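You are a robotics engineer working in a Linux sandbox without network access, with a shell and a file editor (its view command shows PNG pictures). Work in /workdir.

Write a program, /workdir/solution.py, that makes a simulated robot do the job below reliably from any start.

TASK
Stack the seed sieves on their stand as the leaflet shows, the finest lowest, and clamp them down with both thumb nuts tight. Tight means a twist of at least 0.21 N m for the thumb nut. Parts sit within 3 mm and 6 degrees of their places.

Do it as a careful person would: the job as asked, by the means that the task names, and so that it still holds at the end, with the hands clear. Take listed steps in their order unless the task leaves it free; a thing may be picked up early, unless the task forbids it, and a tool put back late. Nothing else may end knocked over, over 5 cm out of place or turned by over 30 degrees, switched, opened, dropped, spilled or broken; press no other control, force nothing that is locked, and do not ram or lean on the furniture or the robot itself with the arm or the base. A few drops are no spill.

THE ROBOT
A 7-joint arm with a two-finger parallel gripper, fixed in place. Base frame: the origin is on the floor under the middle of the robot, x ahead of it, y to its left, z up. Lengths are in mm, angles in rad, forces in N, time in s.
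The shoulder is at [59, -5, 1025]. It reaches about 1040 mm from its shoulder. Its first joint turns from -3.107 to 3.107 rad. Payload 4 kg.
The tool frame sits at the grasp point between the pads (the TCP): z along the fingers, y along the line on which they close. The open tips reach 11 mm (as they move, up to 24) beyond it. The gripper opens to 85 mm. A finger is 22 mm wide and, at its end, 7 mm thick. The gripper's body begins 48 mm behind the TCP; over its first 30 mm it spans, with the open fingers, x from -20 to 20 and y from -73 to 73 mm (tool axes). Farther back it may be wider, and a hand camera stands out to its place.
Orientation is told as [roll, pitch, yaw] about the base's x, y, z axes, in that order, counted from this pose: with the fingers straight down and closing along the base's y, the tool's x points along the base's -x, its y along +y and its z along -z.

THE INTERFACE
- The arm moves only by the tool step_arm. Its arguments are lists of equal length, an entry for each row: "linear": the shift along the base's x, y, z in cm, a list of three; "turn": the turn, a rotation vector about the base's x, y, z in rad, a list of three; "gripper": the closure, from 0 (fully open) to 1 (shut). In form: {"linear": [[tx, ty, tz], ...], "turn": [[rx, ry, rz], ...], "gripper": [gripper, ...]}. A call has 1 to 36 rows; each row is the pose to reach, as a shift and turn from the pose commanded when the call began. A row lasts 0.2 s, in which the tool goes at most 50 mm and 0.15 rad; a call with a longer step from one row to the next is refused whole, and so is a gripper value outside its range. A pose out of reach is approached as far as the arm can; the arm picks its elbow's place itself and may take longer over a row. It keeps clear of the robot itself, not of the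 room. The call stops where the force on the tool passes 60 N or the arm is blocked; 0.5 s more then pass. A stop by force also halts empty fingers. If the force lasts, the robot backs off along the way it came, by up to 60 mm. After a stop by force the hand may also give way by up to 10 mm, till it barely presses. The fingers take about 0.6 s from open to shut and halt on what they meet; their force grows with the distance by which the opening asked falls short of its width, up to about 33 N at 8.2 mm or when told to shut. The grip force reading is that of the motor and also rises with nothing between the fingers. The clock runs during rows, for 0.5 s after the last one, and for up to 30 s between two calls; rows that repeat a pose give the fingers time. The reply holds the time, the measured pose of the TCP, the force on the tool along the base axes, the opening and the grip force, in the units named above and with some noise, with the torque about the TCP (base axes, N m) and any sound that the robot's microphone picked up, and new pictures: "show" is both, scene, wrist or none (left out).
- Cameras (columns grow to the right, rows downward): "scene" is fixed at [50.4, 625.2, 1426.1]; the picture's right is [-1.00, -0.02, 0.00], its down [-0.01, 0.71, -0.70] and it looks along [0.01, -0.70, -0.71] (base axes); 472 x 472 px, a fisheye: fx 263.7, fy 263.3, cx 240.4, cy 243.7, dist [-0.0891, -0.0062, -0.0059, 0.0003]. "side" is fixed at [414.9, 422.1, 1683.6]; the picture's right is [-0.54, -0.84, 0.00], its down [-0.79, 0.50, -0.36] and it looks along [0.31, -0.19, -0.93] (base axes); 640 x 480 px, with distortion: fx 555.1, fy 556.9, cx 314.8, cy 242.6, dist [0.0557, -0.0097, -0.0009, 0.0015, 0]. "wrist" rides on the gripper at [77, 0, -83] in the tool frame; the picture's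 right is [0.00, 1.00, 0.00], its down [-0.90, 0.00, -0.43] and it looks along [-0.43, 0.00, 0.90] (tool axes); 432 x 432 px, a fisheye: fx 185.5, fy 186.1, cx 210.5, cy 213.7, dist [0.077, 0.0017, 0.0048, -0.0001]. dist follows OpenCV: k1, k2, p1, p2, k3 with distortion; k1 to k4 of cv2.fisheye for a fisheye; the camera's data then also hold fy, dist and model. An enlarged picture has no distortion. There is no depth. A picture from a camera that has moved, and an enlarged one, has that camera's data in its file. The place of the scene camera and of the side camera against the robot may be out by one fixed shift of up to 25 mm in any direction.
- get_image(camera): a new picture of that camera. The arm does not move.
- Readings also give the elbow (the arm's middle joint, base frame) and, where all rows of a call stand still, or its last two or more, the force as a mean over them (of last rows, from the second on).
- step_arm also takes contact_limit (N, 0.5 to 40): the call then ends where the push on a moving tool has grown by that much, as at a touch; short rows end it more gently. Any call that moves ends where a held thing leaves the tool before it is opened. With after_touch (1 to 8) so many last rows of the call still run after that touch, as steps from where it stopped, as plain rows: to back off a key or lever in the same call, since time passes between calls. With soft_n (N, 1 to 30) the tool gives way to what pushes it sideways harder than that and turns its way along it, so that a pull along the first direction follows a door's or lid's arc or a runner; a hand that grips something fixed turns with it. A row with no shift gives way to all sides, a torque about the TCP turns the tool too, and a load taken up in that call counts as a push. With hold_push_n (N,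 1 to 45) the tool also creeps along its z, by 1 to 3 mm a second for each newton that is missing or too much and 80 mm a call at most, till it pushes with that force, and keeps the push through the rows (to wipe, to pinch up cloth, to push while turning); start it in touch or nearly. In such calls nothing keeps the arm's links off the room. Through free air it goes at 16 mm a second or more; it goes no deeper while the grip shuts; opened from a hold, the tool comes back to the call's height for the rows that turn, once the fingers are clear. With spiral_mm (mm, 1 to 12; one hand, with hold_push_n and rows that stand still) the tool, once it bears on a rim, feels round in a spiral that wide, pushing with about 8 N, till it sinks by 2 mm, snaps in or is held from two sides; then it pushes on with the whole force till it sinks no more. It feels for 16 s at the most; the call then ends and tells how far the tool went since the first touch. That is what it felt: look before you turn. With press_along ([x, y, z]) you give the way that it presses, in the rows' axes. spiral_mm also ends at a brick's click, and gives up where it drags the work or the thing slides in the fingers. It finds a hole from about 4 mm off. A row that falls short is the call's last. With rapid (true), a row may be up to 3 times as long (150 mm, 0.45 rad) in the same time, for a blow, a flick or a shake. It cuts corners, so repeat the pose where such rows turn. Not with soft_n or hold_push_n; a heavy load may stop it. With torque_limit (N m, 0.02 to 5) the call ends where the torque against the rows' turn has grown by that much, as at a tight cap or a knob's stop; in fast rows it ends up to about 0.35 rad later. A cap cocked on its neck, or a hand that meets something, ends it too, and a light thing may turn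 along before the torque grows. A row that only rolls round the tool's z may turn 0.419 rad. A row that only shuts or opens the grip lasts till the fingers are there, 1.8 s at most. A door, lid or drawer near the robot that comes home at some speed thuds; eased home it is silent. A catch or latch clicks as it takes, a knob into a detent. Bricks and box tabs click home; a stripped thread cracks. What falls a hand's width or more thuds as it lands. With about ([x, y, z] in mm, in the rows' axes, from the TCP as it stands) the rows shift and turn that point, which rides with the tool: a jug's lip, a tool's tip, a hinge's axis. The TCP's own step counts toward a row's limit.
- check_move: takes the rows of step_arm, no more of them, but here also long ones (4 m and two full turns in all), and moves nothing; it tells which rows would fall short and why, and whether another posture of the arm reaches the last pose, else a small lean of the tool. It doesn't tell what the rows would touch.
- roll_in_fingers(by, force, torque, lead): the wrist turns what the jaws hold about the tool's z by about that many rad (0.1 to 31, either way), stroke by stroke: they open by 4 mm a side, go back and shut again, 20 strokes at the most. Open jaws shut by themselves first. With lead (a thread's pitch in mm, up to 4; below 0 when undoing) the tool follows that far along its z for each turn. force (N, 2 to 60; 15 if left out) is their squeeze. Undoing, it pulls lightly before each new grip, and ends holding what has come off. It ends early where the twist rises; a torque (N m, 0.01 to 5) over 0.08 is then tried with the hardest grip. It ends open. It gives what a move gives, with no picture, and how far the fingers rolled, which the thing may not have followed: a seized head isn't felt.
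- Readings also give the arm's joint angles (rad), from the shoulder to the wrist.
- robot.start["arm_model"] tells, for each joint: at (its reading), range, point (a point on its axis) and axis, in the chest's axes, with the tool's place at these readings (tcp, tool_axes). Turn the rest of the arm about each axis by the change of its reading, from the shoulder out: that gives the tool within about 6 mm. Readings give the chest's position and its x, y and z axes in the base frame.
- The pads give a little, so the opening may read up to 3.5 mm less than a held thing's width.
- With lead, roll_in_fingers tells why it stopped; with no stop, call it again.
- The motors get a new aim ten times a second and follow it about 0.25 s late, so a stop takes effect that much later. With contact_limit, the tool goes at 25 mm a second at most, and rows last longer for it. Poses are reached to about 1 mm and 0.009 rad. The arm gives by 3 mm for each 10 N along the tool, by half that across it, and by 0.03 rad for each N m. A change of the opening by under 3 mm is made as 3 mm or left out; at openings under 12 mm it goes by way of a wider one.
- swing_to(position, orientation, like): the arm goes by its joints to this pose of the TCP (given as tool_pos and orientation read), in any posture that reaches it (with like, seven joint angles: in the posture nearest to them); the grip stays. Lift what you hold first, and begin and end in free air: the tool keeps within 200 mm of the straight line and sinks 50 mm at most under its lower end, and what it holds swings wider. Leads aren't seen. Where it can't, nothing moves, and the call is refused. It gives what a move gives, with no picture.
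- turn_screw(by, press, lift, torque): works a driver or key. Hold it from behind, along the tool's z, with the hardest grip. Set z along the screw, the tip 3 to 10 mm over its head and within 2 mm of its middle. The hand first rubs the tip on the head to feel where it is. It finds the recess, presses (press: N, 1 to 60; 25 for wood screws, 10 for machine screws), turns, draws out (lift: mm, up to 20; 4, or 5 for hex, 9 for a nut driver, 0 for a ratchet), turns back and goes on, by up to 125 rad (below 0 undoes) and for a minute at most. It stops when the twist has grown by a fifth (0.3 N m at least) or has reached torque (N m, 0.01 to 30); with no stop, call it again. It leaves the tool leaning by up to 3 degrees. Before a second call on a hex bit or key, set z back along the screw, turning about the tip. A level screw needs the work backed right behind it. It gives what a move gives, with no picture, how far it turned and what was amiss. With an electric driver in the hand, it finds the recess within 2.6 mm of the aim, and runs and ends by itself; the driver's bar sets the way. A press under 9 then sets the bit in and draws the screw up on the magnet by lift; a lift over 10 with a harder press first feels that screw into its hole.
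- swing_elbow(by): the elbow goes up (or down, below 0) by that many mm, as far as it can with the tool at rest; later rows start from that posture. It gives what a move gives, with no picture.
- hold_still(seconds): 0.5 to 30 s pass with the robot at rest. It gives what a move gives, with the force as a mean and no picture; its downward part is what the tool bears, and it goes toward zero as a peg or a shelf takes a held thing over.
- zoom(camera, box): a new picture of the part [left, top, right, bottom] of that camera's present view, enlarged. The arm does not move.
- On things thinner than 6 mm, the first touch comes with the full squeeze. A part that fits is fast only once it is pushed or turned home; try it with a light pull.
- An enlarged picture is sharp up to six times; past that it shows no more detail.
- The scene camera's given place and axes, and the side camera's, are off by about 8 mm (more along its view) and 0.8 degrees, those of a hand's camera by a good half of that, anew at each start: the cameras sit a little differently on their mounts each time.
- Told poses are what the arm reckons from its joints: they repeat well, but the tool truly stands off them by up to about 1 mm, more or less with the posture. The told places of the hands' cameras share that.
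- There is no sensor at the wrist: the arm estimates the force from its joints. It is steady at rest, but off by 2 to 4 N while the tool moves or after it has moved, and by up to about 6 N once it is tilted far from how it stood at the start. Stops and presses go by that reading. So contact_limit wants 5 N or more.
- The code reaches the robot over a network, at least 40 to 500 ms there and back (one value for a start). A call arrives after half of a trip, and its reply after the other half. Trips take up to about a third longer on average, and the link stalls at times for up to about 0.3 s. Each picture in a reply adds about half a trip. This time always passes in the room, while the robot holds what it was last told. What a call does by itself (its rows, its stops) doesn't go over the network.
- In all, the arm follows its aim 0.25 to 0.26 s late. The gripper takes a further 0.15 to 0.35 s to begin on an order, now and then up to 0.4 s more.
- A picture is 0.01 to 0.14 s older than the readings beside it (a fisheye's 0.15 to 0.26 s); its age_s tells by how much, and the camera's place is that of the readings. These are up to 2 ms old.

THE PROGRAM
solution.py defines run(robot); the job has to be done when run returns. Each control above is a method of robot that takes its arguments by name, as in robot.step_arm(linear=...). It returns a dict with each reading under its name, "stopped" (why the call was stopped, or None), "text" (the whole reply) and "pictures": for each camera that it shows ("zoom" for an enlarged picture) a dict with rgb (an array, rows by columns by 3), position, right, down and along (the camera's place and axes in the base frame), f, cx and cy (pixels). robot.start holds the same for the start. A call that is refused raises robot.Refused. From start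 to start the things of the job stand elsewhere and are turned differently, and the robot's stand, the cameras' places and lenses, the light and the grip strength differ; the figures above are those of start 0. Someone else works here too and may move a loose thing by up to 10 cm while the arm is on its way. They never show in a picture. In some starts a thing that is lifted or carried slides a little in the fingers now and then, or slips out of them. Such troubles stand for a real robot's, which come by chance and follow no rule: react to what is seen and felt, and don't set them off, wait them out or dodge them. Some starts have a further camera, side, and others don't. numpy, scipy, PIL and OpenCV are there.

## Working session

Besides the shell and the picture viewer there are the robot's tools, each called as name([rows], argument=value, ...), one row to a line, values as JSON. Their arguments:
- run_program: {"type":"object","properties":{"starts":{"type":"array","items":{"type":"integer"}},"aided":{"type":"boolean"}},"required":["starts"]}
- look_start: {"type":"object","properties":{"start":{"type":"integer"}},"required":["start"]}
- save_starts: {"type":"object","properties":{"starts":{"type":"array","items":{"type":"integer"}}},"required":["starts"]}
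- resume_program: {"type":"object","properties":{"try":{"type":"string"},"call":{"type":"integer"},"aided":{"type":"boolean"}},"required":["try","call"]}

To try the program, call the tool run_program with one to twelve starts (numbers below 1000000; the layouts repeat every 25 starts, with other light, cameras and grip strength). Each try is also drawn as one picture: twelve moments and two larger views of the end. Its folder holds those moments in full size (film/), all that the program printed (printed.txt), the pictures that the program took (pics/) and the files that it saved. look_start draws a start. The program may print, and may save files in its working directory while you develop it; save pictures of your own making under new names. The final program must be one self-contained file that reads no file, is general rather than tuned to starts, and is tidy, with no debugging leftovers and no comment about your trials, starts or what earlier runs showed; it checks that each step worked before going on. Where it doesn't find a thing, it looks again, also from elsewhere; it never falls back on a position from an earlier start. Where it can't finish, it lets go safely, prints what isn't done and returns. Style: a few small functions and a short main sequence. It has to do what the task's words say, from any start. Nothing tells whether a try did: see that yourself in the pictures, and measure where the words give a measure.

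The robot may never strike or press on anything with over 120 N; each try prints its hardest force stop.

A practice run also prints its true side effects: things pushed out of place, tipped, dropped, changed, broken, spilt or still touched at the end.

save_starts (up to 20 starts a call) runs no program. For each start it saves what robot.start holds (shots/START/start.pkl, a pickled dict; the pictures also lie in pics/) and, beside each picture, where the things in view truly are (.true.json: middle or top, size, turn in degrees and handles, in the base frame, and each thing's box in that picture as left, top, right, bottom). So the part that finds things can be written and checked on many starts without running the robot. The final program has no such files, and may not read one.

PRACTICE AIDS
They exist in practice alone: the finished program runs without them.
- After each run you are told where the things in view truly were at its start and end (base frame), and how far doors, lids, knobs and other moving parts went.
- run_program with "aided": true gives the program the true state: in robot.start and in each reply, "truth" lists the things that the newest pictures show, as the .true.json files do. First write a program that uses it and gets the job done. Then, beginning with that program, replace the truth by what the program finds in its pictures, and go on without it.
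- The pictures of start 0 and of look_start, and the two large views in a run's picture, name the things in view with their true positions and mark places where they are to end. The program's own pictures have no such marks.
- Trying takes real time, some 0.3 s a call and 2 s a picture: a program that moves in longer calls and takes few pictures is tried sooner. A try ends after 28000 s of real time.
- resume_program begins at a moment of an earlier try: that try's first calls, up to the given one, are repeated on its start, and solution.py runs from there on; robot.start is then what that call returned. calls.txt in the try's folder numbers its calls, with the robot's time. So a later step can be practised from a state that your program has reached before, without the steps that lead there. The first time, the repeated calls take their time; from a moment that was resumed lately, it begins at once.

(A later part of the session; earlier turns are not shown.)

```bash
cd /workdir && cat src/c_see.py src/d_find.py
```

```text
# ---------------------------------------------------------------- seeing

HUES = {'red': .06, 'yellow': .68, 'green': 2.27, 'blue': -2.45}


def camera_frame(picture):
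    axes = np.c_[picture['right'], picture['down'], picture['along']]
    return frame(picture['position'], Rotation.from_matrix(axes).as_rotvec())


def sample(image, pixels):
    """The image's values at rows of pixel positions; 0 outside it."""
    return cv2.remap(image, np.ascontiguousarray(pixels, np.float32), None, cv2.INTER_LINEAR)


def edge_field(image, faint=60):
    """Each pixel's edge as a vector of twice its normal's angle, with a length that levels off at 1."""
    x, y = (cv2.Sobel(np.log(image + 25), -1, *order, scale=16) for order in ((1, 0), (0, 1)))
    field = np.dstack([(x * x - y * y).sum(-1), (2 * x * y).sum(-1)])
    return field / (np.hypot(field[..., :1], field[..., 1:]) + faint)


class View:
    """An enlarged picture of the hand camera, and where the tool was when it was taken."""

    def __init__(self, picture, arm, carried):
        self.arm, self.tool = arm, camera_frame(picture) @ inv(arm.told_mount)
        self.blockers = [(hand_solids(arm.width)[:-1], self.tool)]
        self.blockers += [(shape.solids, self.tool @ held) for shape, held in carried]
        self.focal, self.centre = picture['f'], np.array([picture['cx'], picture['cy']])
        self.image = cv2.GaussianBlur(picture['rgb'].astype(np.float32), (0, 0), .7)
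        self.field = edge_field(self.image)

    @property
    def camera(self):
        return self.tool @ self.arm.mount

    def project(self, points):
        seen = apply(inv(self.camera), points)
        return seen[..., :2] / np.maximum(seen[..., 2:], 1) * self.focal + self.centre

    def frames(self, pixels):
        return ((pixels > 3) & (pixels < np.array(self.image.shape[1::-1]) - 4)).all(-1)

    def free(self):
        """A mask of the pixels that the hand does not cover."""
        size = np.array(self.image.shape[1::-1])
        pixels = (np.mgrid[:24, :24].T.reshape(-1, 2) + .5) * size / 24
        ends = apply(self.camera, np.c_[(pixels - self.centre) / self.focal, np.ones(len(pixels))] * 200)
        clear = in_sight(ends, self.camera[:3, 3], self.blockers)
        return cv2.resize(clear.reshape(24, 24).astype(np.uint8), size, interpolation=cv2.INTER_NEAREST)

    def trace(self, edges):
        """Where edges lie in the picture, and their normals there."""
        pixels = self.project(edges)
        normals = (pixels[..., 1, ::-1] - pixels[..., 0, ::-1]) * [1, -1]
        return pixels[..., 0, :], normals / (norm(normals, axis=-1, keepdims=True) + 1e-12)

    def scale(self, point):
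        """Pixels per mm at a point."""
        return self.focal / max(1, apply(inv(self.camera), point)[2])

    def sees(self, points, things):
        """Which points lie in the picture and are hidden neither by the hand nor by these things."""
        seen = self.frames(self.project(points))
        blockers = self.blockers + [(shape.solids, pose) for shape, pose in things]
        seen[seen] = in_sight(points[seen], self.camera[:3, 3], blockers)
        return seen

    def visible(self, shape, pose, others):
        """The edges of the shape that show."""
        eye = apply(inv(pose), self.camera[:3, 3])
        edges = np.concatenate([shape.edges] + [solid.outline(eye) for solid in shape.solids])
        return edges[self.sees(apply(pose, edges[:, 0]), [(shape, pose), *others])]

    def match(self, edges, reach):
        """For each edge point the nearest strong edge within `reach` pixels, its normal, and whether there is one."""
        pixels, normals = self.trace(edges)
        offsets = np.arange(-reach - 1, reach + 1.1, .5)
        across = pixels[:, None] + offsets[:, None] * normals[:, None]
        colours = sample(self.image, across)
        slope = norm(colours[:, 2:] - colours[:, :-2], axis=-1)
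        aligned = agreement(sample(self.field, across[:, 2:-2]), normals[:, None])
        before, peak, after = slope[:, :-2], slope[:, 1:-1], slope[:, 2:]
        worth = (peak >= before) & (peak > after) & (aligned > .25) & self.frames(across[:, 2:-2])
        worth = worth * np.sqrt(peak) * np.exp(-(offsets[2:-2] / reach) ** 2)
        best = np.arange(len(edges)), worth.argmax(1)
        fraction = (after - before)[best] / (2 * peak - before - after + 1e-6)[best] / 4
        return pixels + (offsets[2:-2][best[1]] + fraction.clip(-.25, .25))[:, None] * normals, normals, worth[best] > 0


def agreement(field, normals):
    x, y = normals[..., 0], normals[..., 1]
    return field[..., 0] * (x * x - y * y) + field[..., 1] * 2 * x * y


def in_sight(points, eye, blockers):
    """Which points the eye sees past these solids."""
    rays = eye - points
    steps = np.r_[np.geomspace(.6, 20, 12), np.arange(24, 420, 5)][:, None] / norm(rays, axis=1)[:, None, None]
    path = points[:, None] + np.minimum(steps, 1) * rays[:, None]
    clear = np.ones(len(points), bool)
    for solids, pose in blockers:
        local = apply(inv(pose), path)
        for solid in solids:
            clear &= ~solid.contains(local).any(1)
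    return clear


def shown(shape, pose, views, others):
    pairs = [(view, view.visible(shape, pose, others)) for view in views]
    return [(view, edges) for view, edges in pairs if len(edges) > 5]


def search(shape, pose, views, spread, others):
    """Random search, coarse to fine, for the pose near this one whose edges lie best on those in the views."""
    pairs, random = shown(shape, pose, views, others), np.random.default_rng(0)
    mean, scatter = np.zeros(6), np.diag(spread ** 2)
    widest = max(spread[:3].max(), spread[3:].max() * shape.size / 2)
    for blur in np.geomspace(widest / 2.5, .3, 9):
        steps = random.multivariate_normal(mean, scatter, 250)
        poses = pose @ frame(steps[:, :3], steps[:, 3:])
        scores = np.zeros(len(steps))
        for view, edges in pairs:
            sigma = np.clip(blur * view.scale(pose[:3, 3]), .5, 25)
            field = cv2.GaussianBlur(view.field, (0, 0), sigma) * np.hypot(sigma, 1.5)
            pixels, normals = view.trace(apply_each(poses, edges.reshape(-1, 3)).reshape(len(steps), -1, 2, 3))
            scores += agreement(sample(field, pixels), normals).sum(1)
        best = steps[np.argsort(-scores)[:25]]
        mean, scatter = best.mean(0), np.cov(best.T) + scatter * .1
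    return pose @ frame(mean[:3], mean[3:])


def extent(normals):
    """An amount of edge that counts only as far as it runs in more than one direction."""
    return np.sqrt(abs(np.linalg.det(normals.T @ normals)))


def polish(shape, pose, views, spread, others):
    """Fit the pose to the nearest edges; also gives the share of the visible edges that were found."""
    pairs, step = shown(shape, pose, views, others), np.zeros(6)
    if not pairs:
        return pose, 0

    def offsets(step):
        at = pose @ frame(step[:3], step[3:])
        return [((view.project(apply(at, edges[:, 0])) - pixels) * normals).sum(1) * found
                for (view, edges), (pixels, normals, found) in zip(pairs, matches)]

    def misses(step):
        return np.concatenate(offsets(step) + [step / spread])

    for reach in (4, 3, 2.5, 2):
        matches = [view.match(apply(pose @ frame(step[:3], step[3:]), edges), reach) for view, edges in pairs]
        step = least_squares(misses, step, x_scale=spread, loss='soft_l1', f_scale=.5, max_nfev=8).x
    hits = [normals[found & (np.abs(miss) < 1.2)] for (_, normals, found), miss in zip(matches, offsets(step))]
    whole = sum(extent(normals) for _, normals, _ in matches) + 1e-9
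    return pose @ frame(step[:3], step[3:]), sum(map(extent, hits)) / whole


def locate(shape, guess, views, spread, others=()):
    """The shape's pose near a guess and how well it fits (0 to 1); spread is the guess's doubt in its own axes."""
    spread = np.array(spread, float)
    return polish(shape, search(shape, guess, views, spread, others), views, spread, others)


def best_fit(shape, guesses, views, spread, others, good):
    """Locate the shape from one guess after another, until a fit is good; gives the best."""
    fits = []
    for guess in guesses:
        fits.append(locate(shape, guess, views, spread, others))
        if fits[-1][1] > good:
            break
    return max(fits, key=lambda fit: fit[1])


def recognise(shape, guess, views, others, good, upset):
    """Locate a loose part, which may be tilted otherwise than guessed, or even upside down if it was upset."""
    guesses = [guess] + [level(guess) @ lie for lie in tilts(.5, .9)]
    if upset:
        guesses += [shape.resting(level(guess) @ lie, shape.bottom(guess)) for lie in [frame()] + OVERTURNED]
    pose, fit = best_fit(shape, guesses, views, shape.doubt, others, good)
    if shape is BAR and abs(pose[2, 1]) < .3:  # so small a roll is hard to see: it counts only if it fits much better
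        unrolled = locate(shape, level(pose), views, (2, 2, 4, 1e-4, .06, .02), others)
        return unrolled if unrolled[1] > fit - .15 else (pose, fit)
    if upset and shape in (PAN, SIEVE, NUT):
        favour = -.1 if shape is NUT else .07  # for the top; the edges of a nut's underside are faint
        flipped = locate(shape, pose @ shape.flip, views, shape.doubt, others)
        return max((pose, fit), flipped, key=lambda found: found[1] * (1 + favour * found[0][2, 2]))
    return pose, fit


def colour(shape, pose, views, others):
    """The name of a thing's colour; None if it does not show."""
    if not len(shape.skin):
        return None
    points, things = apply(pose, shape.skin[:, 0]), [(shape, pose), *others]
    if shape is PAN:  # its steel mirrors the board, except at the top
        points = points[points[:, 2] > points[:, 2].max() - 7]
    seen = np.concatenate([sample(view.image, view.project(points)[None])[0][view.sees(points, things)]
                           for view in views])
    if not len(seen):
        return None
    seen = seen[seen.min(1) < 235] + 1  # glare tells nothing
    shares = np.median(seen / seen.sum(1, keepdims=True), axis=0) if len(seen) else np.zeros(3)
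    tint = shares @ np.exp(2j * np.pi * np.arange(3) / 3)
    return 'grey' if abs(tint) < .1 else min(HUES, key=lambda name: abs(wrap(np.angle(tint) - HUES[name])))


# ---------------------------------------------------------------- searching

VOLUME = np.array([(-330., -230, -9), (330, 240, 48)])  # the space searched, in the board's frame
CELL = np.array([1.5, 1.5, 3])
GROUNDS = (-8, 0, 10)  # heights of the mat, the board and its strips


def fisheye_pixels(lens, points):
    """Where points in the camera's frame lie in its whole picture."""
    off = np.hypot(points[..., :1], points[..., 1:2]) + 1e-9
    angle = np.arctan2(off, points[..., 2:])
    bent = angle * np.polyval([*lens['dist'][::-1], 1], angle ** 2)
    return points[..., :2] / off * bent * [lens['f'], lens['fy']] + [lens['cx'], lens['cy']]


def match_board(picture):
    """The board in a whole picture, as wood with green mat around it; its y points away from the robot."""
    red, green, _ = cv2.GaussianBlur(picture['rgb'].astype(np.float32), (0, 0), 1).transpose(2, 0, 1)
    greenness = np.clip(10 * (green - red) / (green + red + 30), -.5, 1)
    camera, margins = camera_frame(picture), ((6, 8), (8, 28), (-8, -8), (-30, -30))
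    bands = np.concatenate([rectangle(270 + x, 155 + y, 0, 14, 6)[:, 0] for x, y in margins])

    def poses(u, v, depth, yaw):
        return frame(camera[:3, 3] + np.c_[u * depth, v * depth, -depth], np.c_[0 * yaw, 0 * yaw, yaw])

    def misfit(values):
        found = sample(greenness, fisheye_pixels(picture, apply_each(inv(camera) @ poses(*values), bands)))
        outside, inside = np.split(found, 2, axis=1)
        return np.maximum(inside, 0).mean(1) - outside.mean(1) + .3 * inside.mean(1)

    best = differential_evolution(misfit, [(-1, 1), (-1, 1), (300, 750), (-1, 3.2)], strategy='rand1bin', popsize=100,
                                  maxiter=200, seed=0, polish=False, vectorized=True, updating='deferred')
    board = poses(*best.x)[0]
    return board @ frame(turn=(0, 0, np.pi * (board[:2, 1] @ board[:2, 3] < 0))), -best.fun


def edge_volume(views, board):
    """The edges that the views agree on, in level slices over the board."""
    shape = np.round((VOLUME[1] - VOLUME[0]) / CELL).astype(int) + 1
    total, count = np.zeros((*shape[::-1], 2), np.float32), np.zeros(shape[::-1], np.float32)
    for (view, free), layer in product([(view, view.free()) for view in views], range(shape[2])):
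        lens = np.c_[np.eye(3, 2) * view.focal, [*view.centre, 1]]
        plane = (inv(view.camera) @ board @ frame(VOLUME[0] + [0, 0, layer * CELL[2]]))[:3, [0, 1, 3]]
        warp = dict(M=lens @ plane * [*CELL[:2], 1], dsize=shape[:2].tolist(),
                    flags=cv2.INTER_LINEAR | cv2.WARP_INVERSE_MAP)
        seen = cv2.erode(cv2.warpPerspective(free, **warp), None)
        left, top, width, height = cv2.boundingRect(seen)
        if width:
            part = np.s_[top:top + height, left:left + width]
            total[layer][part] += edge_field(cv2.warpPerspective(view.image, **warp)[part], 150) * seen[part][..., None]
            count[layer] += seen
    return ndimage.gaussian_filter(total / np.maximum(count, 1)[..., None], (0, .7, .7, 0))


def candidates(shape, lies, volume, board, count):
    """The poses on or beside the board in which the shape's edges match the volume best."""
    pad = 60
    volume = np.pad(volume, ((0, 0), (pad, pad), (pad, pad), (0, 0))).transpose(3, 0, 1, 2).copy()
    rows, columns = np.array(volume.shape[2:]) - 2 * pad
    best, which, poses = np.zeros((rows, columns), np.float32), np.zeros((rows, columns), int), []
    for lie in lies:
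        edges = apply(lie, shape.edges)
        edges = edges[in_sight(edges[:, 0], np.array([0, 0, 1e4]), [(shape.solids, lie)])][::2]
        angles = 2 * np.arctan2(*(edges[:, 1] - edges[:, 0]).T[1::-1])
        weights = np.float32(np.c_[np.cos(angles), np.sin(angles)] / len(edges))
        for ground in GROUNDS:
            height = ground - shape.bottom(lie)
            cells = np.round((edges[:, 0] + [0, 0, height - VOLUME[0, 2]]) / CELL).astype(int) + [pad, pad, 0]
            score = np.zeros_like(best)
            for (x, y, z), weight in zip(cells, weights):
                if z < volume.shape[1]:
                    window = volume[:, z, y:y + rows, x:x + columns]
                    score -= window[0] * weight[0] + window[1] * weight[1]
            which[score > best] = len(poses)
            best = np.maximum(best, score)
            poses.append(raised(lie, height))
    peaks = np.argwhere((best == ndimage.maximum_filter(best, 15)) & (best > 0))
    peaks = sorted(map(tuple, peaks), key=lambda peak: -best[peak])[:count]
    return [board @ frame([*(VOLUME[0, :2] + CELL[:2] * peak[::-1]), 0]) @ poses[which[peak]] for peak in peaks]
```

```bash
cd /workdir && cat src/e_arm.py src/f_parts.py
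```

```text
# ---------------------------------------------------------------- the arm

UPPER_ARM, FOREARM, WRIST = 421, 314, 309.5
FULL_OPENING = 85


class Arm:
    """The arm with its gripper and camera."""

    def __init__(self, robot):
        start = robot.start
        self.robot, self.opening, self.lens = robot, FULL_OPENING, start['pictures']['wrist']
        offset = np.multiply(start['arm_model']['point'][0], [1, 1, 0])
        self.shoulder = start['chest position'] + offset @ start['chest axes']
        self.read(start)
        self.mount = self.told_mount = inv(self.pose) @ camera_frame(self.lens)

    def read(self, reply):
        turn = Rotation.from_euler('xyz', reply['orientation']).as_rotvec()
        self.pose = frame(reply['tool_pos'], turn) @ frame(turn=(0, np.pi, 0))
        self.width, self.joints = reply['grip_width'], reply['joint angles']

    def do(self, control, **arguments):
        """Call one of the robot's controls; gives the reason if it was stopped."""
        try:
            reply = control(**arguments)
        except self.robot.Refused as why:
            raise Trouble(why)
        self.read(reply)
        return reply['stopped']

    def step(self, shifts, turns, **options):
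        return self.do(self.robot.step_arm, linear=(shifts / 10).tolist(), turn=turns.tolist(),
                       gripper=[1 - self.opening / FULL_OPENING] * len(shifts), **options)

    def bearing(self, pose):
        x, y, _ = pose[:3, 3] - self.shoulder
        return np.arctan2(y, x)

    def twist(self, tool):
        """About how far the last joint is from its middle at this pose."""
        return abs(wrap(heading(tool) - self.bearing(tool)))

    def reaches(self, tool, spare=2):
        """Whether the arm, elbow up, is long enough for the pose and its wrist bends far enough."""
        x, y, z = apply(tool, [0, 0, -WRIST]) - self.shoulder
        out, span = np.hypot(x, y), norm([x, y, z]) + spare
        if span >= UPPER_ARM + FOREARM:
            return False
        droop = np.arccos(min(1, (FOREARM ** 2 + span ** 2 - UPPER_ARM ** 2) / (2 * FOREARM * span)))
        forearm = np.array([x, y, out * np.tan(np.arctan2(z, out) - droop)])
        return forearm @ tool[:3, 2] > np.cos(2) * norm(forearm)

    def near(self, tool, spare=3):
        """The pose, drawn towards the shoulder until it is within reach."""
        inward = frame([-np.cos(self.bearing(tool)), -np.sin(self.bearing(tool)), 0])
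        for _ in range(400):
            if self.reaches(tool, spare):
                break
            tool = inward @ tool
        return tool

    def leant(self, pose, height, most, spare):
        """The tool at a height over a pose, leant about the pose's y no more than it takes to reach there."""
        tools = [pose @ frame(turn=(0, -lean, 0)) @ tool_frame((0, 0, height), 0) for lean in np.arange(0, most, .01)]
        return next((tool for tool in tools if self.reaches(tool, spare)), tools[-1])

    def follow(self, goal, rows=1, **options):
        """Go straight to a pose, the wrist turning the way that keeps it in range; gives the reason for a stop."""
        (yaw, lean), (end_yaw, end_lean) = yaw_and_lean(self.pose), yaw_and_lean(goal)
        start, shift, turn = self.pose[:3, 3], goal[:3, 3] - self.pose[:3, 3], wrap(end_yaw - yaw)
        roll = self.joints[6] + turn - wrap(self.bearing(goal) - self.bearing(self.pose))
        turn += wrap(roll) - roll
        rows = int(max(rows, 1 + norm(shift) / 40, 1 + (abs(turn) + norm(end_lean - lean)) / .13))
        path = [tool_frame(start + t * shift, yaw + t * turn, lean + t * (end_lean - lean))
                for t in np.linspace(0, 1, rows + 1)]
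        for poses in np.array_split(path[1:] + [goal], 1 + rows // 22):
            turns = Rotation.from_matrix(poses[:, :3, :3] @ self.pose[:3, :3].T).as_rotvec()
            stopped = self.step((poses - self.pose)[:, :3, 3], turns, **options)
            if stopped:
                return stopped

    def move(self, goal, **options):
        for _ in range(2):
            stopped = self.follow(goal, **options)
            if stopped:
                raise Trouble(stopped)
            if distance(self.pose, goal) < 5:
                return
        raise Trouble('the arm fell short')

    def descend(self, goal):
        """Move slowly, and stop at a touch."""
        self.move(goal, contact_limit=10)

    def settle(self, goal):
        for _ in range(4):
            if distance(self.pose, goal) > .3:
                self.move(goal)

    def grip(self, opening):
        self.opening = min(opening, FULL_OPENING)
        self.step(np.zeros((2, 3)), np.zeros((2, 3)))

    def holds(self):
        return self.opening == 0 and self.width > 8

    def face(self, bearing):
        """Swing up high to a bearing, a radian at a time, into the plain posture with the elbow up."""
        self.move(self.near(raised(self.pose, max(0, self.shoulder[2] + 100 - self.pose[2, 3]))))
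        start, end = self.bearing(self.pose), wrap(bearing)
        for angle in np.linspace(start, end, 2 + int(abs(end - start)))[1:].tolist():
            position = self.shoulder + [450 * np.cos(angle), 450 * np.sin(angle), 100]
            self.do(self.robot.swing_to, position=position.tolist(), orientation=[0, 0, wrap(angle - np.pi)],
                    like=[angle, .3, 0, 1.4, 0, 1.4, 0])

    def untwist(self):
        """Go back to the plain posture if the elbow has strayed or the wrist has flipped."""
        if abs(self.joints[2]) > .5 or self.joints[5] < 0:
            self.face(self.bearing(self.pose))

    def aim(self, eye, lean):
        """Bring the camera to a point, with the fingers leant away from the robot."""
        bearing = self.bearing(frame(eye))
        tool = tool_frame(eye, bearing, (lean * np.sin(bearing), -lean * np.cos(bearing), 0))
        self.move(self.near(tool @ frame(-self.mount[:3, 3])))

    def picture(self):
        return self.robot.get_image(camera='wrist')['pictures']['wrist']

    def look(self, pose, radius, carried=()):
        """An enlarged view of what lies within a radius of a pose; `carried` lists (shape, pose in the tool)."""
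        seen = apply(inv(self.pose @ self.mount), pose[:3, 3])
        half, last = max(20, np.arctan(radius / norm(seen)) * self.lens['f']), len(self.lens['rgb']) - 1
        middle = fisheye_pixels(self.lens, seen).clip(0, last)
        box = np.r_[middle - half, middle + half].clip(0, last).astype(int).tolist()
        return View(self.robot.zoom(camera='wrist', box=box)['pictures']['zoom'], self, carried)


# ---------------------------------------------------------------- the parts

SPARE = 12  # how much wider than a part the fingers open
Hold = namedtuple('Hold', 'cost tool square width')  # only a square hold lets the part be put in its place


def spins(count):
    return [frame(turn=(0, 0, 2 * np.pi * i / count)) for i in range(count)]


def holds(width, height, offsets=(0,), sides=(0,), rises=(0, 2), pitches=np.linspace(-.6, .6, 13), rolls=(0,), tip=0):
    """Ways to grip a part across its y, at this height over its middle, when it is tipped so far about its x."""
    choices = np.array(list(product(offsets, sides, rises, pitches, rolls)), float)
    offset, side, rise, pitch, roll = choices.T[..., None]
    x, y, z = np.eye(3)
    tools = (frame(turn=tip * x) @ frame(offset * x + side * y + height * z, pitch * y) @ frame(turn=(np.pi + roll) * x)
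             @ frame((6 + width / 2 * np.abs(np.sin(roll)) - rise - fingertip(width)) * z))
    steep = np.maximum(np.abs(pitch.ravel()) - .61, 0)
    square = (roll.ravel() == 0) & (steep == 0) & (tip == 0)
    costs = np.abs(choices) @ [.04, .5, .6, 10, 15] + 20 * steep + 6 * ~square
    return [Hold(*hold, width) for hold in zip(costs, tools, square)]


def righting_holds(width, height):
    """Ways to grip a round part that lies on its side or its head."""
    pitches = np.linspace(.75, np.pi, 40)
    return holds(width, height, rises=(0, 4, 8), pitches=np.r_[-pitches, pitches])


class Kind:
    """How a part is handled.

    It fits its seat in any of `turns`, sinks into it by `entry`, and then stands `proud` of its place.
    It counts as seated if it is seen within `slack` of the seat's axis.
    """

    def __init__(self, shape, holds, entry, proud=0, slack=2.3, turns=spins(36)):
        self.shape, self.holds, self.turns = shape, holds, np.array(turns)
        self.entry, self.proud, self.slack = entry, proud, slack

    def askew(self, pose):
        """How far such a part is from being the right way up."""
        return np.arccos((pose @ self.turns)[:, 2, 2].max().clip(-1, 1))


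PANS = Kind(PAN, holds(58, 8) + righting_holds(58, .5), 7)
SIEVES = Kind(SIEVE, holds(58, 8) + righting_holds(58, 3), 6)
LIDS = Kind(LID, holds(26, 6.5), 6)
BARS = Kind(BAR, holds(24, 3, range(-45, 46, 15))
            + holds(24, 3, range(-60, 61, 20), (-4, 0, 4), (0, 2, 4, 6), (-.2, 0, .2), np.linspace(-.82, .82, 42))
            + holds(12, 9, range(-40, 41, 20), (0,), (0,), (-.2, 0, .2), np.linspace(-.3, .3, 13), tip=np.pi / 2),
            24, turns=[frame()] + [frame(turn=np.pi * axis) for axis in np.eye(3)])
NUTS = Kind(NUT, holds(27.5, 1.6) + righting_holds(27.5, 2), 4.5, proud=7.5, slack=3.5)


class Part:
    """A loose part, and its place in the stand's frame."""

    def __init__(self, name, kind, colour, height, x=0):
        self.name, self.kind, self.shape, self.colour = name, kind, kind.shape, colour
        self.place, self.pose = frame((x, 0, height)), None
        self.tried, self.doubted = [], []  # tool poses and poses of its own that have led to trouble
        self.handled = self.tight = self.done = False


def leaflet():
    """The parts in the order in which they go on, the finest sieve lowest."""
    colours = 'blue', 'green', 'yellow', 'red'
    sieves = [Part(f'{name} sieve', SIEVES, name, 55 + 24 * i) for i, name in enumerate(colours)]
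    nuts = [Part(f'{which} thumb nut', NUTS, 'yellow', 181, x) for which, x in zip(('first', 'second'), STUDS)]
    return [Part('catch pan', PANS, 'grey', 31), *sieves, Part('lid', LIDS, 'grey', 148),
            Part('clamp bar', BARS, None, 167), *nuts]
```

```bash
cd /workdir && cat src/g_job.py
```

```text
# ---------------------------------------------------------------- the bench

FOUND = .45  # the share of a thing's edges that must show
CRUISE = 205  # what is carried stays this high over the board
STAND_MARKS = np.array([(STUDS[0], 0, 185), (STUDS[1], 0, 185), (0, 0, 20)])


class Bench:
    """Where the things are, and the ways to find that out."""

    def __init__(self, arm):
        self.arm, self.parts, self.random = arm, leaflet(), np.random.default_rng(0)
        self.board = self.stand = self.load = self.held = None
        self.upset = set()  # the shapes of parts that may have fallen over
        self.drift = np.zeros(3)  # how far the parts of the stack tend to land from where they are aimed

    def loose(self):
        return [part for part in self.parts if not part.done and part is not self.load]

    def things(self, but=None):
        """The shapes and poses of the stand and the parts, as far as they are known."""
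        parts = [part for part in self.parts if part is not but and part is not self.load and part.pose is not None]
        things = [(part.shape, self.stand @ part.place if part.done else part.pose) for part in parts]
        return things if but is STAND else things + [(STAND, self.stand)]

    def look(self, pose, radius):
        return self.arm.look(pose, radius, [(self.load.shape, self.held)] if self.load else [])

    def target(self, part):
        """Where a part is let go."""
        return frame([0, 0, part.kind.proud] - self.drift * (part.kind in (SIEVES, LIDS))) @ self.stand @ part.place

    def way_up(self, tool):
        """Two poses: as far straight over this one as the arm reaches, and where hand and load clear everything."""
        points = np.r_[[[0, 0, 25]], apply(self.held, self.load.shape.points)] if self.load else [[0, 0, 25]]
        climb = self.board[2, 3] + CRUISE - apply(tool, points)[:, 2].min()
        poses = [raised(tool, height) for height in np.linspace(climb, 0, 20)]
        return next((pose for pose in poses if self.arm.reaches(pose)), tool), self.arm.near(poses[0])

    def rise(self):
        for pose in self.way_up(self.arm.pose):
            if pose[2, 3] > self.arm.pose[2, 3] + 3:
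                self.arm.move(pose)

    def travel(self, tool):
        self.rise()
        self.arm.move(self.way_up(tool)[1])

    def board_towards(self, bearing):
        """The board, if two pictures taken towards this bearing agree on it."""
        arm, finds = self.arm, []
        arm.face(bearing)
        for side in (-70, 70):
            arm.aim(apply(frame(arm.shoulder, (0, 0, bearing)), [570, side, 230]), .35)
            finds.append(match_board(arm.picture()))
        (other, _), (board, score) = sorted(finds, key=lambda find: find[1])
        return board if score > .3 and distance(other, board) < 50 else None

    def find_board(self):
        """Look round for the board, beginning where the first picture seems to show it."""
        guess, score = match_board(self.arm.lens)
        first = self.arm.bearing(guess if score > .15 else self.arm.pose)
        for bearing in first + np.array([0, .6, -.6, 1.2, -1.2, 1.8, -1.8, .3, -.3, .9, -.9]):
            with suppress(Trouble):
                self.board = self.board_towards(bearing)
            if self.board is not None:
                return
        raise Trouble('the board is not in sight')

    def overview(self):
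        """Views of the whole board from four points, which differ each time."""
        views, scatter = [], np.array([25, 25, 25] if self.stand is None else [60, 60, 25])
        for x, y in (-120, -100), (120, -100), (120, 40), (-120, 40):
            self.arm.aim(apply(self.board, [x, y, 400] + self.random.uniform(-scatter, scatter)), .15)
            views += [self.look(self.board @ frame(tile), 142) for tile in product((-195, 0, 195), (-100, 100), [0])]
        return views

    def scan(self, views):
        self.board = level(locate(BOARD, self.board, views, BOARD.doubt)[0])
        return edge_volume(views, self.board)

    def find_stand(self, views, volume):
        guesses = candidates(STAND, STAND.lies, volume, self.board, 3) + [self.stand] * (self.stand is not None)
        stand, fit = best_fit(STAND, guesses, views, STAND.doubt, self.things(STAND), 1)
        if fit < .35:
            raise Trouble('the stand is not in sight')
        reverse = self.stand is not None and stand[:, 0] @ self.stand[:, 0] < 0
        self.stand = level(stand) @ frame(turn=(0, 0, np.pi * reverse))

    def taken(self, pose):
        """Whether another thing is known to be right there."""
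        return any(distance(pose, other) < 12 for _, other in self.things())

    def buried(self, shape, pose):
        """Whether a fit lies inside the stand or under the mat, where no part can be."""
        inside = STAND.solids[0].excess(apply(inv(self.stand) @ pose, shape.points)).max(1) < -2
        return inside.mean() > .1 or shape.bottom(pose) < self.board[2, 3] + min(GROUNDS) - 8

    def guesses(self, shape, volume, last):
        """Where parts of this shape were or belong, then where else the volume shows one and nothing is known to be."""
        for part in self.loose():
            if part.shape is shape:
                yield from [last[part]] * (last[part] is not None) + [self.target(part)] * part.handled
        for lies in [shape.lies] + [OVERTURNED] * (shape in self.upset):
            for pose in candidates(shape, lies, volume, self.board, 16):
                if not any(covers(*thing, pose) for thing in self.things()):
                    yield pose

    def find_parts(self, shape, views, volume, last):
        """Give each loose part of this shape the best fit of its colour."""
        fits = {part: .4 for part in self.loose() if part.shape is shape}
        for guess in self.guesses(shape, volume, last) if fits else ():
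            close, others = [view for view in views if view.frames(view.project(guess[:3, 3]))], self.things()
            if not close:
                continue
            pose, fit = recognise(shape, guess, close, others, .65, shape in self.upset)
            name = colour(shape, pose, close, others)
            part = min((part for part in fits if part.colour == name), key=fits.get, default=None)
            if part and not self.taken(pose) and not self.buried(shape, pose):
                worth = fit - .15 * sum(distance(pose, other) < 12 for other in part.doubted)
                if worth > fits[part]:
                    part.pose, fits[part] = pose if fit > .6 or distance(pose, guess) > 12 else guess, worth
            if min(fits.values()) > .72:
                return

    def stand_views(self):
        return [self.look(self.stand @ frame(mark), radius) for mark, radius in zip(STAND_MARKS, (30, 30, 105))]

    def calibration_views(self):
        """Views of the stand from five poses of the hand, turned and leant in different ways."""
        arm, bearing, groups = self.arm, self.arm.bearing(self.stand), []
        turns = sorted(wrap(heading(self.stand) - bearing + np.pi / 4 * np.arange(1, 8, 2)), key=abs)[:3]
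        tools = [tool_frame(apply(self.stand, [0, 0, 240]), bearing + turn) for turn in sorted(turns)]
        for lean in np.outer((-.45, .45), (np.cos(bearing), np.sin(bearing), 0)):
            tools.append(tool_frame(apply(self.stand, [0, 0, 150]), bearing + turns[0], lean) @ frame((0, 0, -130)))
        for tool in tools:
            arm.move(arm.near(tool))
            groups.append(self.stand_views())
        return groups

    def calibrate(self):
        """Find the camera's true place on the hand: the one in which all views of the stand agree."""
        arm, groups = self.arm, self.calibration_views()

        def poses(x):
            return arm.told_mount @ frame(x[:3], x[3:6]), self.stand @ frame(x[6:9], (0, 0, x[9]))

        def misses(x):
            mount, stand = poses(x)
            return np.r_[np.ravel([apply(views[0].tool @ mount @ pose, STAND_MARKS) - apply(stand, STAND_MARKS)
                                   for views, pose in zip(groups, seen)]), x[:3] / 20, x[3:6] / .05]

        for spread in np.outer((6, 1), (1, 1, 1, .004, .004, .007)):
            seen = [inv(views[0].camera) @ locate(STAND, self.stand, views, spread)[0] for views in groups]
            fit = least_squares(misses, np.zeros(10), loss='soft_l1', f_scale=.5, x_scale='jac')
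            arm.mount, self.stand = poses(fit.x)
        if np.percentile(np.abs(fit.fun), 75) > 1:
            arm.mount = arm.told_mount
            raise Trouble('the views of the stand do not agree')

    def survey(self):
        """Find the stand and all loose parts anew; the first time, the camera is calibrated too."""
        views = self.overview()
        volume = self.scan(views)
        self.find_stand(views, volume)
        if self.arm.mount is self.arm.told_mount:
            self.calibrate()
            volume = self.scan(views)
        self.board[2, 3] = self.stand[2, 3]
        last = {part: part.pose for part in self.loose()}
        for part in last:
            part.pose = None
        for shape in SIEVE, LID, PAN, BAR, NUT:
            self.find_parts(shape, views, volume, last)
        for part, pose in last.items():  # what was not seen may be hidden, so the hand keeps clear of where it was
            if part.pose is None and pose is not None and not self.taken(pose):
                part.pose = pose

    def check_stand(self):
        stand, fit = locate(STAND, self.stand, self.stand_views(), (2, 2, .1, .001, .001, .02), self.things(STAND))
        if fit < .4:
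            raise Trouble('the stand is not where it was')
        self.stand = level(stand)

    def inspect(self, part):
        """Measure a part's pose from three sides."""
        if part.pose is None:
            raise Trouble('it is not in sight')
        self.arm.untwist()
        views, over = [], frame(part.pose[:3, 3], (0, 0, self.arm.bearing(part.pose)))
        back = min(200, (self.board[2, 3] + CRUISE + 80 - part.pose[2, 3]))
        for tool in tool_frame((-back, 0, 0), 0, (0, -.3, 0)), tool_frame((0, 0, 0), -1), tool_frame((0, 0, 0), 1):
            self.travel(over @ tool)
            views.append(self.look(part.pose, max(80, part.shape.size + 20)))
        part.pose, fit = recognise(part.shape, part.pose, views, self.things(part), .78, part.shape in self.upset)
        if fit < FOUND or colour(part.shape, part.pose, views, self.things(part)) != part.colour:
            raise Trouble('it is not where it was')

    def seated(self, part, proud=0):
        """Whether the part was last seen in its place, or at most so much over it."""
        x, y, z = (part.pose - self.stand @ part.place)[:3, 3]
        return np.hypot(x, y) < part.kind.slack and -2.8 < z < proud + 2.8 and part.kind.askew(part.pose) < .1

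    def inspect_load(self):
        """Measure how the part sits in the fingers."""
        if not self.arm.holds():
            raise Trouble('it is not in the fingers')
        shape, pose = self.load.shape, self.arm.pose @ self.held
        view = self.arm.look(pose, shape.size + 15)
        guesses = [raised(pose, -slide) for slide in (0, 5, 10)]
        pose, fit = best_fit(shape, guesses, [view], (3, .5, 3, .02, .1, .01), self.things(self.load), .75)
        if fit < FOUND:
            raise Trouble('it sits badly in the fingers')
        self.held = inv(view.tool) @ pose


def covers(shape, pose, other):
    """Whether the other pose's middle lies in or right over a thing."""
    x, y, z = (apply(pose, shape.points) - other[:3, 3]).T
    return ((np.hypot(x, y) < 8) & (np.abs(z) < 40)).any()
```

```bash
cd /workdir && cat src/h_work.py; cat dev/debug.py; cat build.sh
```

```text
# ---------------------------------------------------------------- the work

TRIES = 14
STEEPEST = .7  # how far the hand may lean
LEEWAY = 42  # how far the stand may be drawn from where it stood
TIGHT = (.22, .33)  # N m: the twist that counts as tight, and a last pull beyond it


def crowding(tool, solids, clouds):
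    """A cost that grows steeply as the hand's solids come near any of these clouds of points."""
    clouds = [apply(inv(tool), cloud) for cloud in clouds if len(cloud)]
    return sum((4 / max(.1, 1.5 + min(solid.gap(cloud) for solid in solids))) ** 2 for cloud in clouds)


def around(clouds, pose, radius, flare=0):
    """The clouds' points inside an upright cone over a pose."""
    return [cloud[norm(cloud[:, :2] - pose[:2, 3], axis=1) < radius + flare * (cloud[:, 2] - pose[2, 3])]
            for cloud in clouds]


class Job(Bench):
    """The handling of the parts."""

    leeway = LEEWAY

    def obstacles(self, part):
        """Points on everything else; the cloth's place is only assumed, and is left out where the part lies by it."""
        scenery = [BOARD, MAT, LEAFLET] + [CLOTH] * int(CLOTH.gap(self.board, part.pose[None, :3, 3]) > 20)
        things = self.things(part) + [(shape, self.board) for shape in scenery]
        return [apply(pose, shape.points) for shape, pose in things]

    def squeeze(self, tool, width, clouds, bound):
        """How crowded the hand is at a pose and on its way down to it; it stops counting at a bound."""
        solids = hand_solids(width + SPARE) + hand_solids(width)[:4]
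        clouds, (bend, top), worst = around(clouds, tool, 100, 1.5), self.way_up(tool), 0
        for pose in [*np.linspace(tool, bend, 2 + int(distance(tool, bend) / 25)), *np.linspace(bend, top, 5)[1:-1]]:
            if worst < bound:
                worst = max(worst, crowding(pose, solids, clouds))
        return worst

    def choose(self, options, part, width, limit):
        """The cheapest of these (cost, tool pose, ...) that is in reach and has room on its way down, or None."""
        arm, tips = self.arm, hand_solids(width + SPARE)[:4] + hand_solids(width)[:4]
        options = [(cost + 2 * tilt(tool) + 6 * abs(tool[2, 1]) + .3 * arm.twist(tool), tool, *rest)
                   for cost, tool, *rest in options
                   if tool[2, 2] < -np.cos(STEEPEST) and arm.twist(tool) < 2.3 and arm.reaches(tool)]
        clouds, best, choice, nearby = self.obstacles(part), np.inf, None, {}
        for cost, tool, *rest in sorted(options, key=lambda option: option[0]):
            cell, bound = tuple(np.round(tool[:3, 3], -1)), min(limit, best - cost)
            if bound > 0 and cell not in nearby:
                nearby[cell] = around(clouds, frame(cell), width / 2 + 40)
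            if bound > 0 and crowding(tool, tips, nearby[cell]) < bound:
                squeeze = self.squeeze(tool, width, clouds, bound)
                if squeeze < bound:
                    best, choice = cost + squeeze, (tool, *rest)
        return choice

    def approach(self, tool, short):
        """Go over a pose and come down to so many mm above it."""
        self.travel(tool)
        bend, top = self.way_up(tool)
        if distance(bend, top) > 10 and distance(bend, tool) > short:
            self.arm.descend(bend)
        self.arm.descend(self.arm.near(raised(tool, short)))

    def plan_pick(self, part):
        """The best way to take the part, shunning those that have failed."""
        for width in sorted({hold.width for hold in part.kind.holds}, reverse=True):
            ways = [(part.pose @ turn @ hold.tool, hold) for turn, hold in product(part.kind.turns, part.kind.holds)
                    if hold.width == width]
            options = [(hold.cost + 6 * sum(alike(tool, tried) for tried in part.tried), tool, hold)
                       for tool, hold in ways]
            choice = self.choose(options, part, width, 20)
            if choice:
                return choice

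    def pick(self, part):
        """Lift a part; tells whether the hold is square."""
        arm, choice = self.arm, self.plan_pick(part)
        if not choice:
            raise Trouble('the hand cannot get at it')
        tool, hold = choice
        part.tried.append(tool)
        arm.grip(hold.width + SPARE)
        self.approach(tool, 40)
        view = self.look(part.pose, part.shape.size + 15)
        pose, fit = locate(part.shape, part.pose, [view], (1, 1, 1, .03, .03, .01), self.things(part))
        if fit < .4 or norm((pose - part.pose)[:2, 3]) > 4:
            raise Trouble('it is not where it was')
        arm.follow(raised(tool, 0 if hold.square else -4), rows=20, contact_limit=6)
        if arm.pose[2, 3] > tool[2, 3] + 4:
            raise Trouble('something is in the way')
        self.held = inv(hold.tool) if hold.square else inv(arm.pose) @ part.pose
        arm.grip(0)
        if abs(arm.width - hold.width) > 5:
            arm.grip(hold.width + SPARE)
            raise Trouble('the fingers did not take it')
        self.load, part.handled, part.tried, part.doubted = part, True, [], []
        self.rise()
        return hold.square

    def release(self):
        """Open the fingers and draw them back."""
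        arm, part = self.arm, self.load
        part.pose, self.load = arm.pose @ self.held, None
        arm.grip(arm.width + SPARE)
        arm.follow(arm.near(arm.pose @ frame((0, 0, -15))))
        self.rise()

    def spots(self, part):
        """The points of the board that are clearest of everything and easy to reach, with their costs."""
        things = self.things(part) + [(BOARD, self.board)]
        points = np.concatenate([apply(pose, shape.points) for shape, pose in things])
        points, size = points[points[:, 2] > self.board[2, 3] + 3], part.shape.size
        grid = product(np.linspace(size - 255, 255 - size, 15), np.linspace(size - 140, 60, 7), [0])
        spots = apply(self.board, list(grid))
        rooms = [norm(points[:, :2] - spot[:2], axis=1).min() - size for spot in spots]
        spots = [(100 / room + norm(spot - self.arm.pose[:3, 3]) / 300, spot) for room, spot in zip(rooms, spots)
                 if room > 4 and self.arm.reaches(tool_frame(spot + [0, 0, 100], 0), 30)]
        return sorted(spots, key=lambda spot: spot[0])[:8]

    def plan_park(self, part):
        options, spots = [], self.spots(part)
        leans = [(0, pitch, 0) for pitch in np.linspace(-.68, .68, 15)]
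        leans += [(roll, 0, 0) for roll in (-.66, -.3, .3, .66)]
        for spin, lean in product(spins(12), leans):
            tool = spin @ tool_frame((0, 0, 0), 0, lean)
            pose = tool @ self.held
            foot = [*pose[:2, 3], part.shape.bottom(pose) - 2]
            options += [(cost + 20 * part.kind.askew(pose), frame(spot - foot) @ tool) for cost, spot in spots]
        return self.choose(options, part, self.arm.width, 5)

    def park(self, part):
        """Set the part down, to be taken afresh: as upright as can be on the board, else where it came from."""
        tool, = self.plan_park(part) or [part.pose @ inv(self.held)]
        self.approach(tool, 12)
        self.arm.follow(raised(tool, -10), rows=20, contact_limit=6)
        self.release()
        if part.kind.askew(part.pose) < 1.1:
            part.pose = part.shape.resting(level(part.pose), self.board[2, 3])

    def seat(self, part, spin):
        """Lower the part into its seat; where it stands on an edge, try a little to the side."""
        arm, clear = self.arm, part.kind.entry + 3
        self.check_stand()
        arm.descend(raised(self.target(part) @ spin @ inv(self.held), clear + 5))
        self.inspect_load()
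        for nudge in (0, 0, 0), (1.2, 0, 0), (-1.2, 0, 0), (0, 1.2, 0), (0, -1.2, 0), (2.4, 0, 0), (-2.4, 0, 0):
            goal = self.target(part) @ spin @ frame(nudge)
            tool = goal @ inv(self.held)
            arm.settle(raised(tool, clear))
            arm.follow(raised(tool, -2), rows=20, contact_limit=6)
            self.inspect_load()
            if (arm.pose @ self.held - goal)[2, 3] < .4 * part.kind.entry:
                return self.release()
            arm.move(raised(arm.pose, clear))
        raise Trouble('it does not go into its seat')

    def plan_seat(self, part):
        options = [(0, self.target(part) @ turn @ inv(self.held), turn) for turn in part.kind.turns]
        return self.choose(options, part, self.arm.width, 1.6)

    def put(self, part):
        """Put the part in its place if the hold allows it, else down on the board."""
        self.inspect_load()
        choice = self.plan_seat(part)
        if not choice:
            return self.park(part)
        self.travel(choice[0])
        self.seat(part, choice[1])

    def tighten(self, nut):
        """Screw a nut down until the twist rises."""
        arm, bearing = self.arm, self.arm.bearing(nut.pose)
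        arm.grip(nut.kind.holds[0].width + 14)
        self.travel(tool_frame(nut.pose[:3, 3], bearing))
        self.check_stand()
        x, y, _ = (self.stand @ nut.place)[:3, 3]
        tool = arm.leant(frame((x, y, nut.pose[2, 3]), (0, 0, bearing)), 19, .095, 16)
        arm.descend(tool)
        arm.settle(tool)
        for _ in range(6):
            stopped = arm.do(arm.robot.roll_in_fingers, by=20, force=15, torque=TIGHT[0], lead=1.25)
            if stopped:
                break
        if 'twist' not in str(stopped):
            raise Trouble(stopped or 'it does not come tight')
        arm.do(arm.robot.roll_in_fingers, by=1, force=60, torque=TIGHT[1], lead=1.25)
        nut.pose, nut.tight = self.stand @ nut.place, True

    def draw_stand_near(self):
        """Where the upright hand would not reach a stud, draw the stand a little closer by that post."""
        arm = self.arm
        for post in (self.stand @ frame((x, 0, 0), (0, 0, np.pi * (x < 0))) for x in STUDS):
            top = tool_frame(apply(post, [0, 0, 215]), 0)
            if arm.reaches(top) or self.leeway < 1:
                continue
            pull = arm.near(top, 15)[:3, 3] - top[:3, 3]
            pull *= min(1, self.leeway / norm(pull))
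            tool = arm.leant(raised(post, 130), 18, .6, 8)
            arm.grip(34)
            self.travel(tool)
            arm.descend(tool)
            arm.grip(0)
            self.leeway -= norm(pull)
            arm.follow(frame(pull) @ tool, rows=20)
            arm.grip(34)
            self.stand = frame((arm.pose - tool)[:3, 3] * [1, 1, 0]) @ self.stand
            self.rise()
            self.check_stand()

    def get_clear(self):
        """Feel whether the load is still there, rise, and set the hand upright."""
        self.arm.grip(self.arm.opening)
        if not self.arm.holds():
            self.load = None
            self.arm.grip(max(self.arm.opening, 40))
        with suppress(Trouble):
            self.rise()
        self.arm.move(self.way_up(tool_frame(self.arm.pose[:3, 3], heading(self.arm.pose)))[1])

    def recover(self):
        """Find everything again, and put down what is still in the fingers."""
        self.get_clear()
        self.survey()
        if self.load:
            self.park(self.load)

    def advance(self, part):
        """Look where a part is, and do the next thing that it needs."""
        self.inspect(part)
        if not part.tight and not self.seated(part, part.kind.proud):
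            if part.kind is BARS and not part.handled:
                self.draw_stand_near()
            if self.pick(part):
                self.put(part)
            else:
                self.park(part)
        else:
            if part.kind is NUTS:
                self.tighten(part)
                self.inspect(part)
            part.done = self.seated(part)
            self.drift += [.6, .6, 0] * (part.pose - self.stand @ part.place)[:3, 3]

    def fit(self, part):
        """Bring a part to its place, starting afresh after any trouble."""
        lost = part.pose is None
        for _ in range(TRIES):
            try:
                if lost:
                    self.recover()
                lost = False
                self.advance(part)
            except Trouble as why:
                print(f'{part.name}: {why}')
                lost = True
                if part.handled:
                    self.upset.add(part.shape)
                if part.pose is not None and part is not self.load and not self.seated(part, part.kind.proud):
                    part.doubted.append(part.pose)
            if part.done:
                return
        raise Trouble(f'the {part.name} did not get to its place')

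    def withdraw(self):
        """Set down what is still in the fingers, and take the hand well clear."""
        if self.board is None:
            return
        with suppress(Trouble):
            self.get_clear()
            if self.load:
                self.park(self.load)
        with suppress(Trouble):
            if self.load:
                self.arm.follow(raised(self.arm.pose, -CRUISE), contact_limit=6)
                self.release()
            self.arm.face(self.arm.bearing(self.arm.pose))


def run(robot):
    job = Job(Arm(robot))
    try:
        job.find_board()
        for part in job.parts:
            job.fit(part)
        print('The sieves are stacked and both thumb nuts are tight.')
    except Trouble as why:
        print(f'Stopped: {why}. Not done:', ', '.join(part.name for part in job.parts if not part.done))
    finally:
        job.withdraw()


# ---- development log
import pickle as _pk, time as _time, traceback as _tb
np.set_printoptions(suppress=True, precision=1, linewidth=200)
_ALL = open('all.txt', 'w'); _LOG = open('log.txt', 'w'); _REC = open('fits.pkl', 'wb'); _S = dict(n=0, pic=0, clock=0, truth=[], last={}, label='', k=0)
_NAMES = {id(globals()[n]): n for n in 'PAN SIEVE LID NUT BAR STAND BOARD'.split()}
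def _log(*a): print(f"[{_S['n']:3d} {_S['clock']:5.0f}]", *a, file=_LOG, flush=True)
def _rv(T): return np.r_[T[:3, 3], np.degrees(Rotation.from_matrix(T[:3, :3]).as_rotvec())]
class _Robot:
    def __init__(s, r): s._r = r; s.start = r.start; s.Refused = r.Refused
    def __getattr__(s, name):
        def call(**kw):
            r = getattr(s._r, name)(**kw); _S['n'] += 1; _S['clock'] = r.get('clock', _S['clock'])
            print(_S['n'], _S['clock'], _S['label'], name, len(kw.get('linear', [])), np.multiply(kw['linear'][-1], 10) if 'linear' in kw else '', *[r.get(k) for k in ('tool_pos', 'orientation', 'ft_force', 'torque', 'grip_width', 'joint angles', 'stopped')], file=_ALL, flush=True)
            if r.get('truth'): _S['truth'] = r['truth']
            if 'tool_pos' in r: _S['last'] = r
            if r.get('stopped') or r.get('heard') or name == 'roll_in_fingers':
                _log('   ', name, (r.get('stopped') or '')[:70], r.get('heard', ''), r.get('fingers rolled', ''), r.get('tool_pos'), 'F', r.get('ft_force'), 'w', r.get('grip_width'))
            return r
        return call
def _err(pose):
    T = [t for t in _S['truth'] if 'tilt' in t and 'centre' in t and t['name'] not in ('sieve stand', 'sieve board')]
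    if not T: return ''
    t = min(T, key=lambda t: norm(pose[:3, 3] - t['centre']))
    return f"err {pose[:3, 3] - t['centre']} true tilt {t['tilt']} {t['name']}"
def _fit(f):
    def g(shape, guess, views, *a):
        _S['k'] += 1
        try: pose, q = f(shape, guess, views, *a)
        finally: _S['k'] -= 1
        if _S['k'] == 0 and _S['label'] not in ('survey', 'calibrate'):
            _S['pic'] += 1
            if isinstance(guess, list): guess = guess[0]
            _log(f"  fit#{_S['pic']}", _S['label'], _NAMES[id(shape)], f'q {q:.2f} moved', _rv(inv(guess) @ pose), f'tilt {np.degrees(tilt(pose)):.1f}', '' if shape is STAND else _err(pose))
            others = a[0] if f.__name__ == 'recognise' else a[1]
            _pk.dump(dict(i=_S['pic'], label=_S['label'], shape=_NAMES[id(shape)], guess=guess, pose=pose, q=q, mount=views[0].arm.mount, truth=_S['truth'],
                          spread=None if f.__name__ == 'recognise' else a[0], others=[(_NAMES[id(s)], p) for s, p in others],
                          views=[(v.jpg, v.tool, v.focal, v.centre, v.width, v.carried) for v in views]), _REC); _REC.flush()
        return pose, q
    return g
locate = _fit(locate); recognise = _fit(recognise); best_fit = _fit(best_fit)
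_vi = View.__init__
def _vinit(s, picture, arm, carried):
    _vi(s, picture, arm, carried); s.width = arm.width; s.carried = [(_NAMES[id(a)], b) for a, b in carried]
    s.jpg = cv2.imencode('.jpg', picture['rgb'], [1, 97, cv2.IMWRITE_JPEG_SAMPLING_FACTOR, cv2.IMWRITE_JPEG_SAMPLING_FACTOR_444])[1]
View.__init__ = _vinit
def _hook(name):
    f = getattr(Job, name)
    def g(self, *a):
        old, _S['label'] = _S['label'], name; t = _time.process_time()
        if name in ('advance', 'park', 'tighten', 'recover'): _log(name.upper(), *[p.name for p in a], 'j', np.round(_S['last'].get('joint angles', []), 1))
        try: r = f(self, *a)
        except Trouble as e:
            if not getattr(e, 'told', 0): e.told = 1; _log('!!! TROUBLE in', name, e)
            raise
        finally: _S['label'] = old
        if name == 'calibrate': _log('mount', _rv(inv(self.arm.told_mount) @ self.arm.mount), 'stand', _rv(self.stand))
        if name == 'survey':
            _log(f'survey {_time.process_time() - t:.0f}s', [(p.name[:5], None if p.pose is None else p.pose[:3, 3].round().tolist()) for p in self.loose()])
        if name == 'plan_pick' and r: _log('  hold', _rv(r[1].tool @ frame(turn=(np.pi, 0, 0))), 'flat', r[1].square, r[1].width, 'tool', r[0][:3, 3], np.degrees(tilt(r[0])).round(1), f'{_time.process_time() - t:.0f}s')
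        if name == 'plan_park' and r: _log('  park', r[0][:3, 3], 'tool tilt', np.degrees(tilt(r[0])).round(), 'part tilt', np.degrees(tilt(r[0] @ self.held)).round())
        if name == 'pick': _log('  width', self.arm.width, 'force', _S['last'].get('grasp_force'))
        if name == 'inspect': _log('  off place', (inv(self.stand @ a[0].place) @ a[0].pose)[:3, 3])
        if name == 'inspect_load': _log('  over target', (inv(self.target(self.load)) @ self.arm.pose @ self.held)[:3, 3], 'F', _S['last'].get('ft_force'))
        return r
    setattr(Job, name, g)
for _n in 'advance park tighten recover calibrate survey plan_pick plan_park pick inspect inspect_load check_stand seat draw_stand_near find_board put'.split(): _hook(_n)
_mb = match_board
def match_board(p):
    r = _mb(p); _log('  board', r[0][:3, 3], round(float(r[1]), 2)); return r
_ov = Job.overview
def _overview(s):
    views = _ov(s); _S['pic'] += 1; _log(f"  overview#{_S['pic']}")
    _pk.dump(dict(i=_S['pic'], label='overview', board=s.board, stand=s.stand, load=s.load and s.load.name, held=s.held, mount=s.arm.mount, truth=_S['truth'],
                  parts=[(p.pose, p.handled, p.done) for p in s.parts], views=[(v.jpg, v.tool, v.focal, v.centre, v.width, v.carried) for v in views]), _REC); _REC.flush()
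    return views
Job.overview = _overview
_sc = Job.scan
def _scan(s, views):
    r = _sc(s, views); _pk.dump(dict(i=-_S['pic'], label='scan', board=s.board, stand=s.stand, mount=s.arm.mount), _REC); return r
Job.scan = _scan
_move = Arm.move
def _mv(s, goal, **k):
    try: _move(s, goal, **k)
    except Trouble as e:
        if 'short' in str(e): _log('SHORT', goal[:3, 3], s.pose[:3, 3], np.degrees(tilt(goal)).round(), _S['last']['joint angles'], _S['last']['text'][:300].replace('\n', ' '))
        raise
Arm.move = _mv
_run = run
def run(robot):
    try: _run(_Robot(robot))
    except Exception: _log(_tb.format_exc()); raise
    _log('END cpu', round(_time.process_time()))
#!/bin/sh
cd /workdir
if [ "$1" = final ]; then cat src/?_*.py > solution.py; else cat src/?_*.py dev/debug.py > solution.py; fi
python -m py_compile solution.py && wc -l solution.py
```

```bash
cd /workdir && ls runs/038_start1015 runs/038_start1015/film && ls runs/038_start1015/pics | wc -l && cat runs/038_start1015/printed.txt | head -40; echo; cat runs/038_start1024/printed.txt | head; ls runs/038_start1024; tail -5 runs/038_start1024/calls.txt
```

```text
runs/038_start1015:
calls.txt
film
film.png
pics
printed.txt
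solution.py

runs/038_start1015/film:
00_0s.png
01_58s.png
02_124s.png
03_211s.png
04_307s.png
05_472s.png
06_658s.png
07_1014s.png
08_1194s.png
09_1517s.png
10_1780s.png
11_2173s.png
1020
second thumb nut: stopped in row 6: the held thing left the tool; the commanded pose is now the measured one
second thumb nut: it is not where it was
second thumb nut: it is not where it was
second thumb nut: it is not where it was
second thumb nut: it is not where it was
second thumb nut: it is not where it was
second thumb nut: it is not where it was
second thumb nut: it is not where it was
second thumb nut: it is not where it was
second thumb nut: it is not where it was
second thumb nut: it is not where it was
second thumb nut: it is not where it was
second thumb nut: it is not where it was
second thumb nut: the arm fell short
Stopped: the second thumb nut did not get to its place. Not done: second thumb nut

clamp bar: stopped in row 2: the held thing left the tool; the commanded pose is now the measured one
The sieves are stacked and both thumb nuts are tight.
calls.txt
film
film.png
pics
printed.txt
solution.py
468 1171.5 s step_arm
469 1172.5 s step_arm
470 1173.6 s step_arm
471 1175.4 s step_arm
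472 1179.0 s swing_to
```

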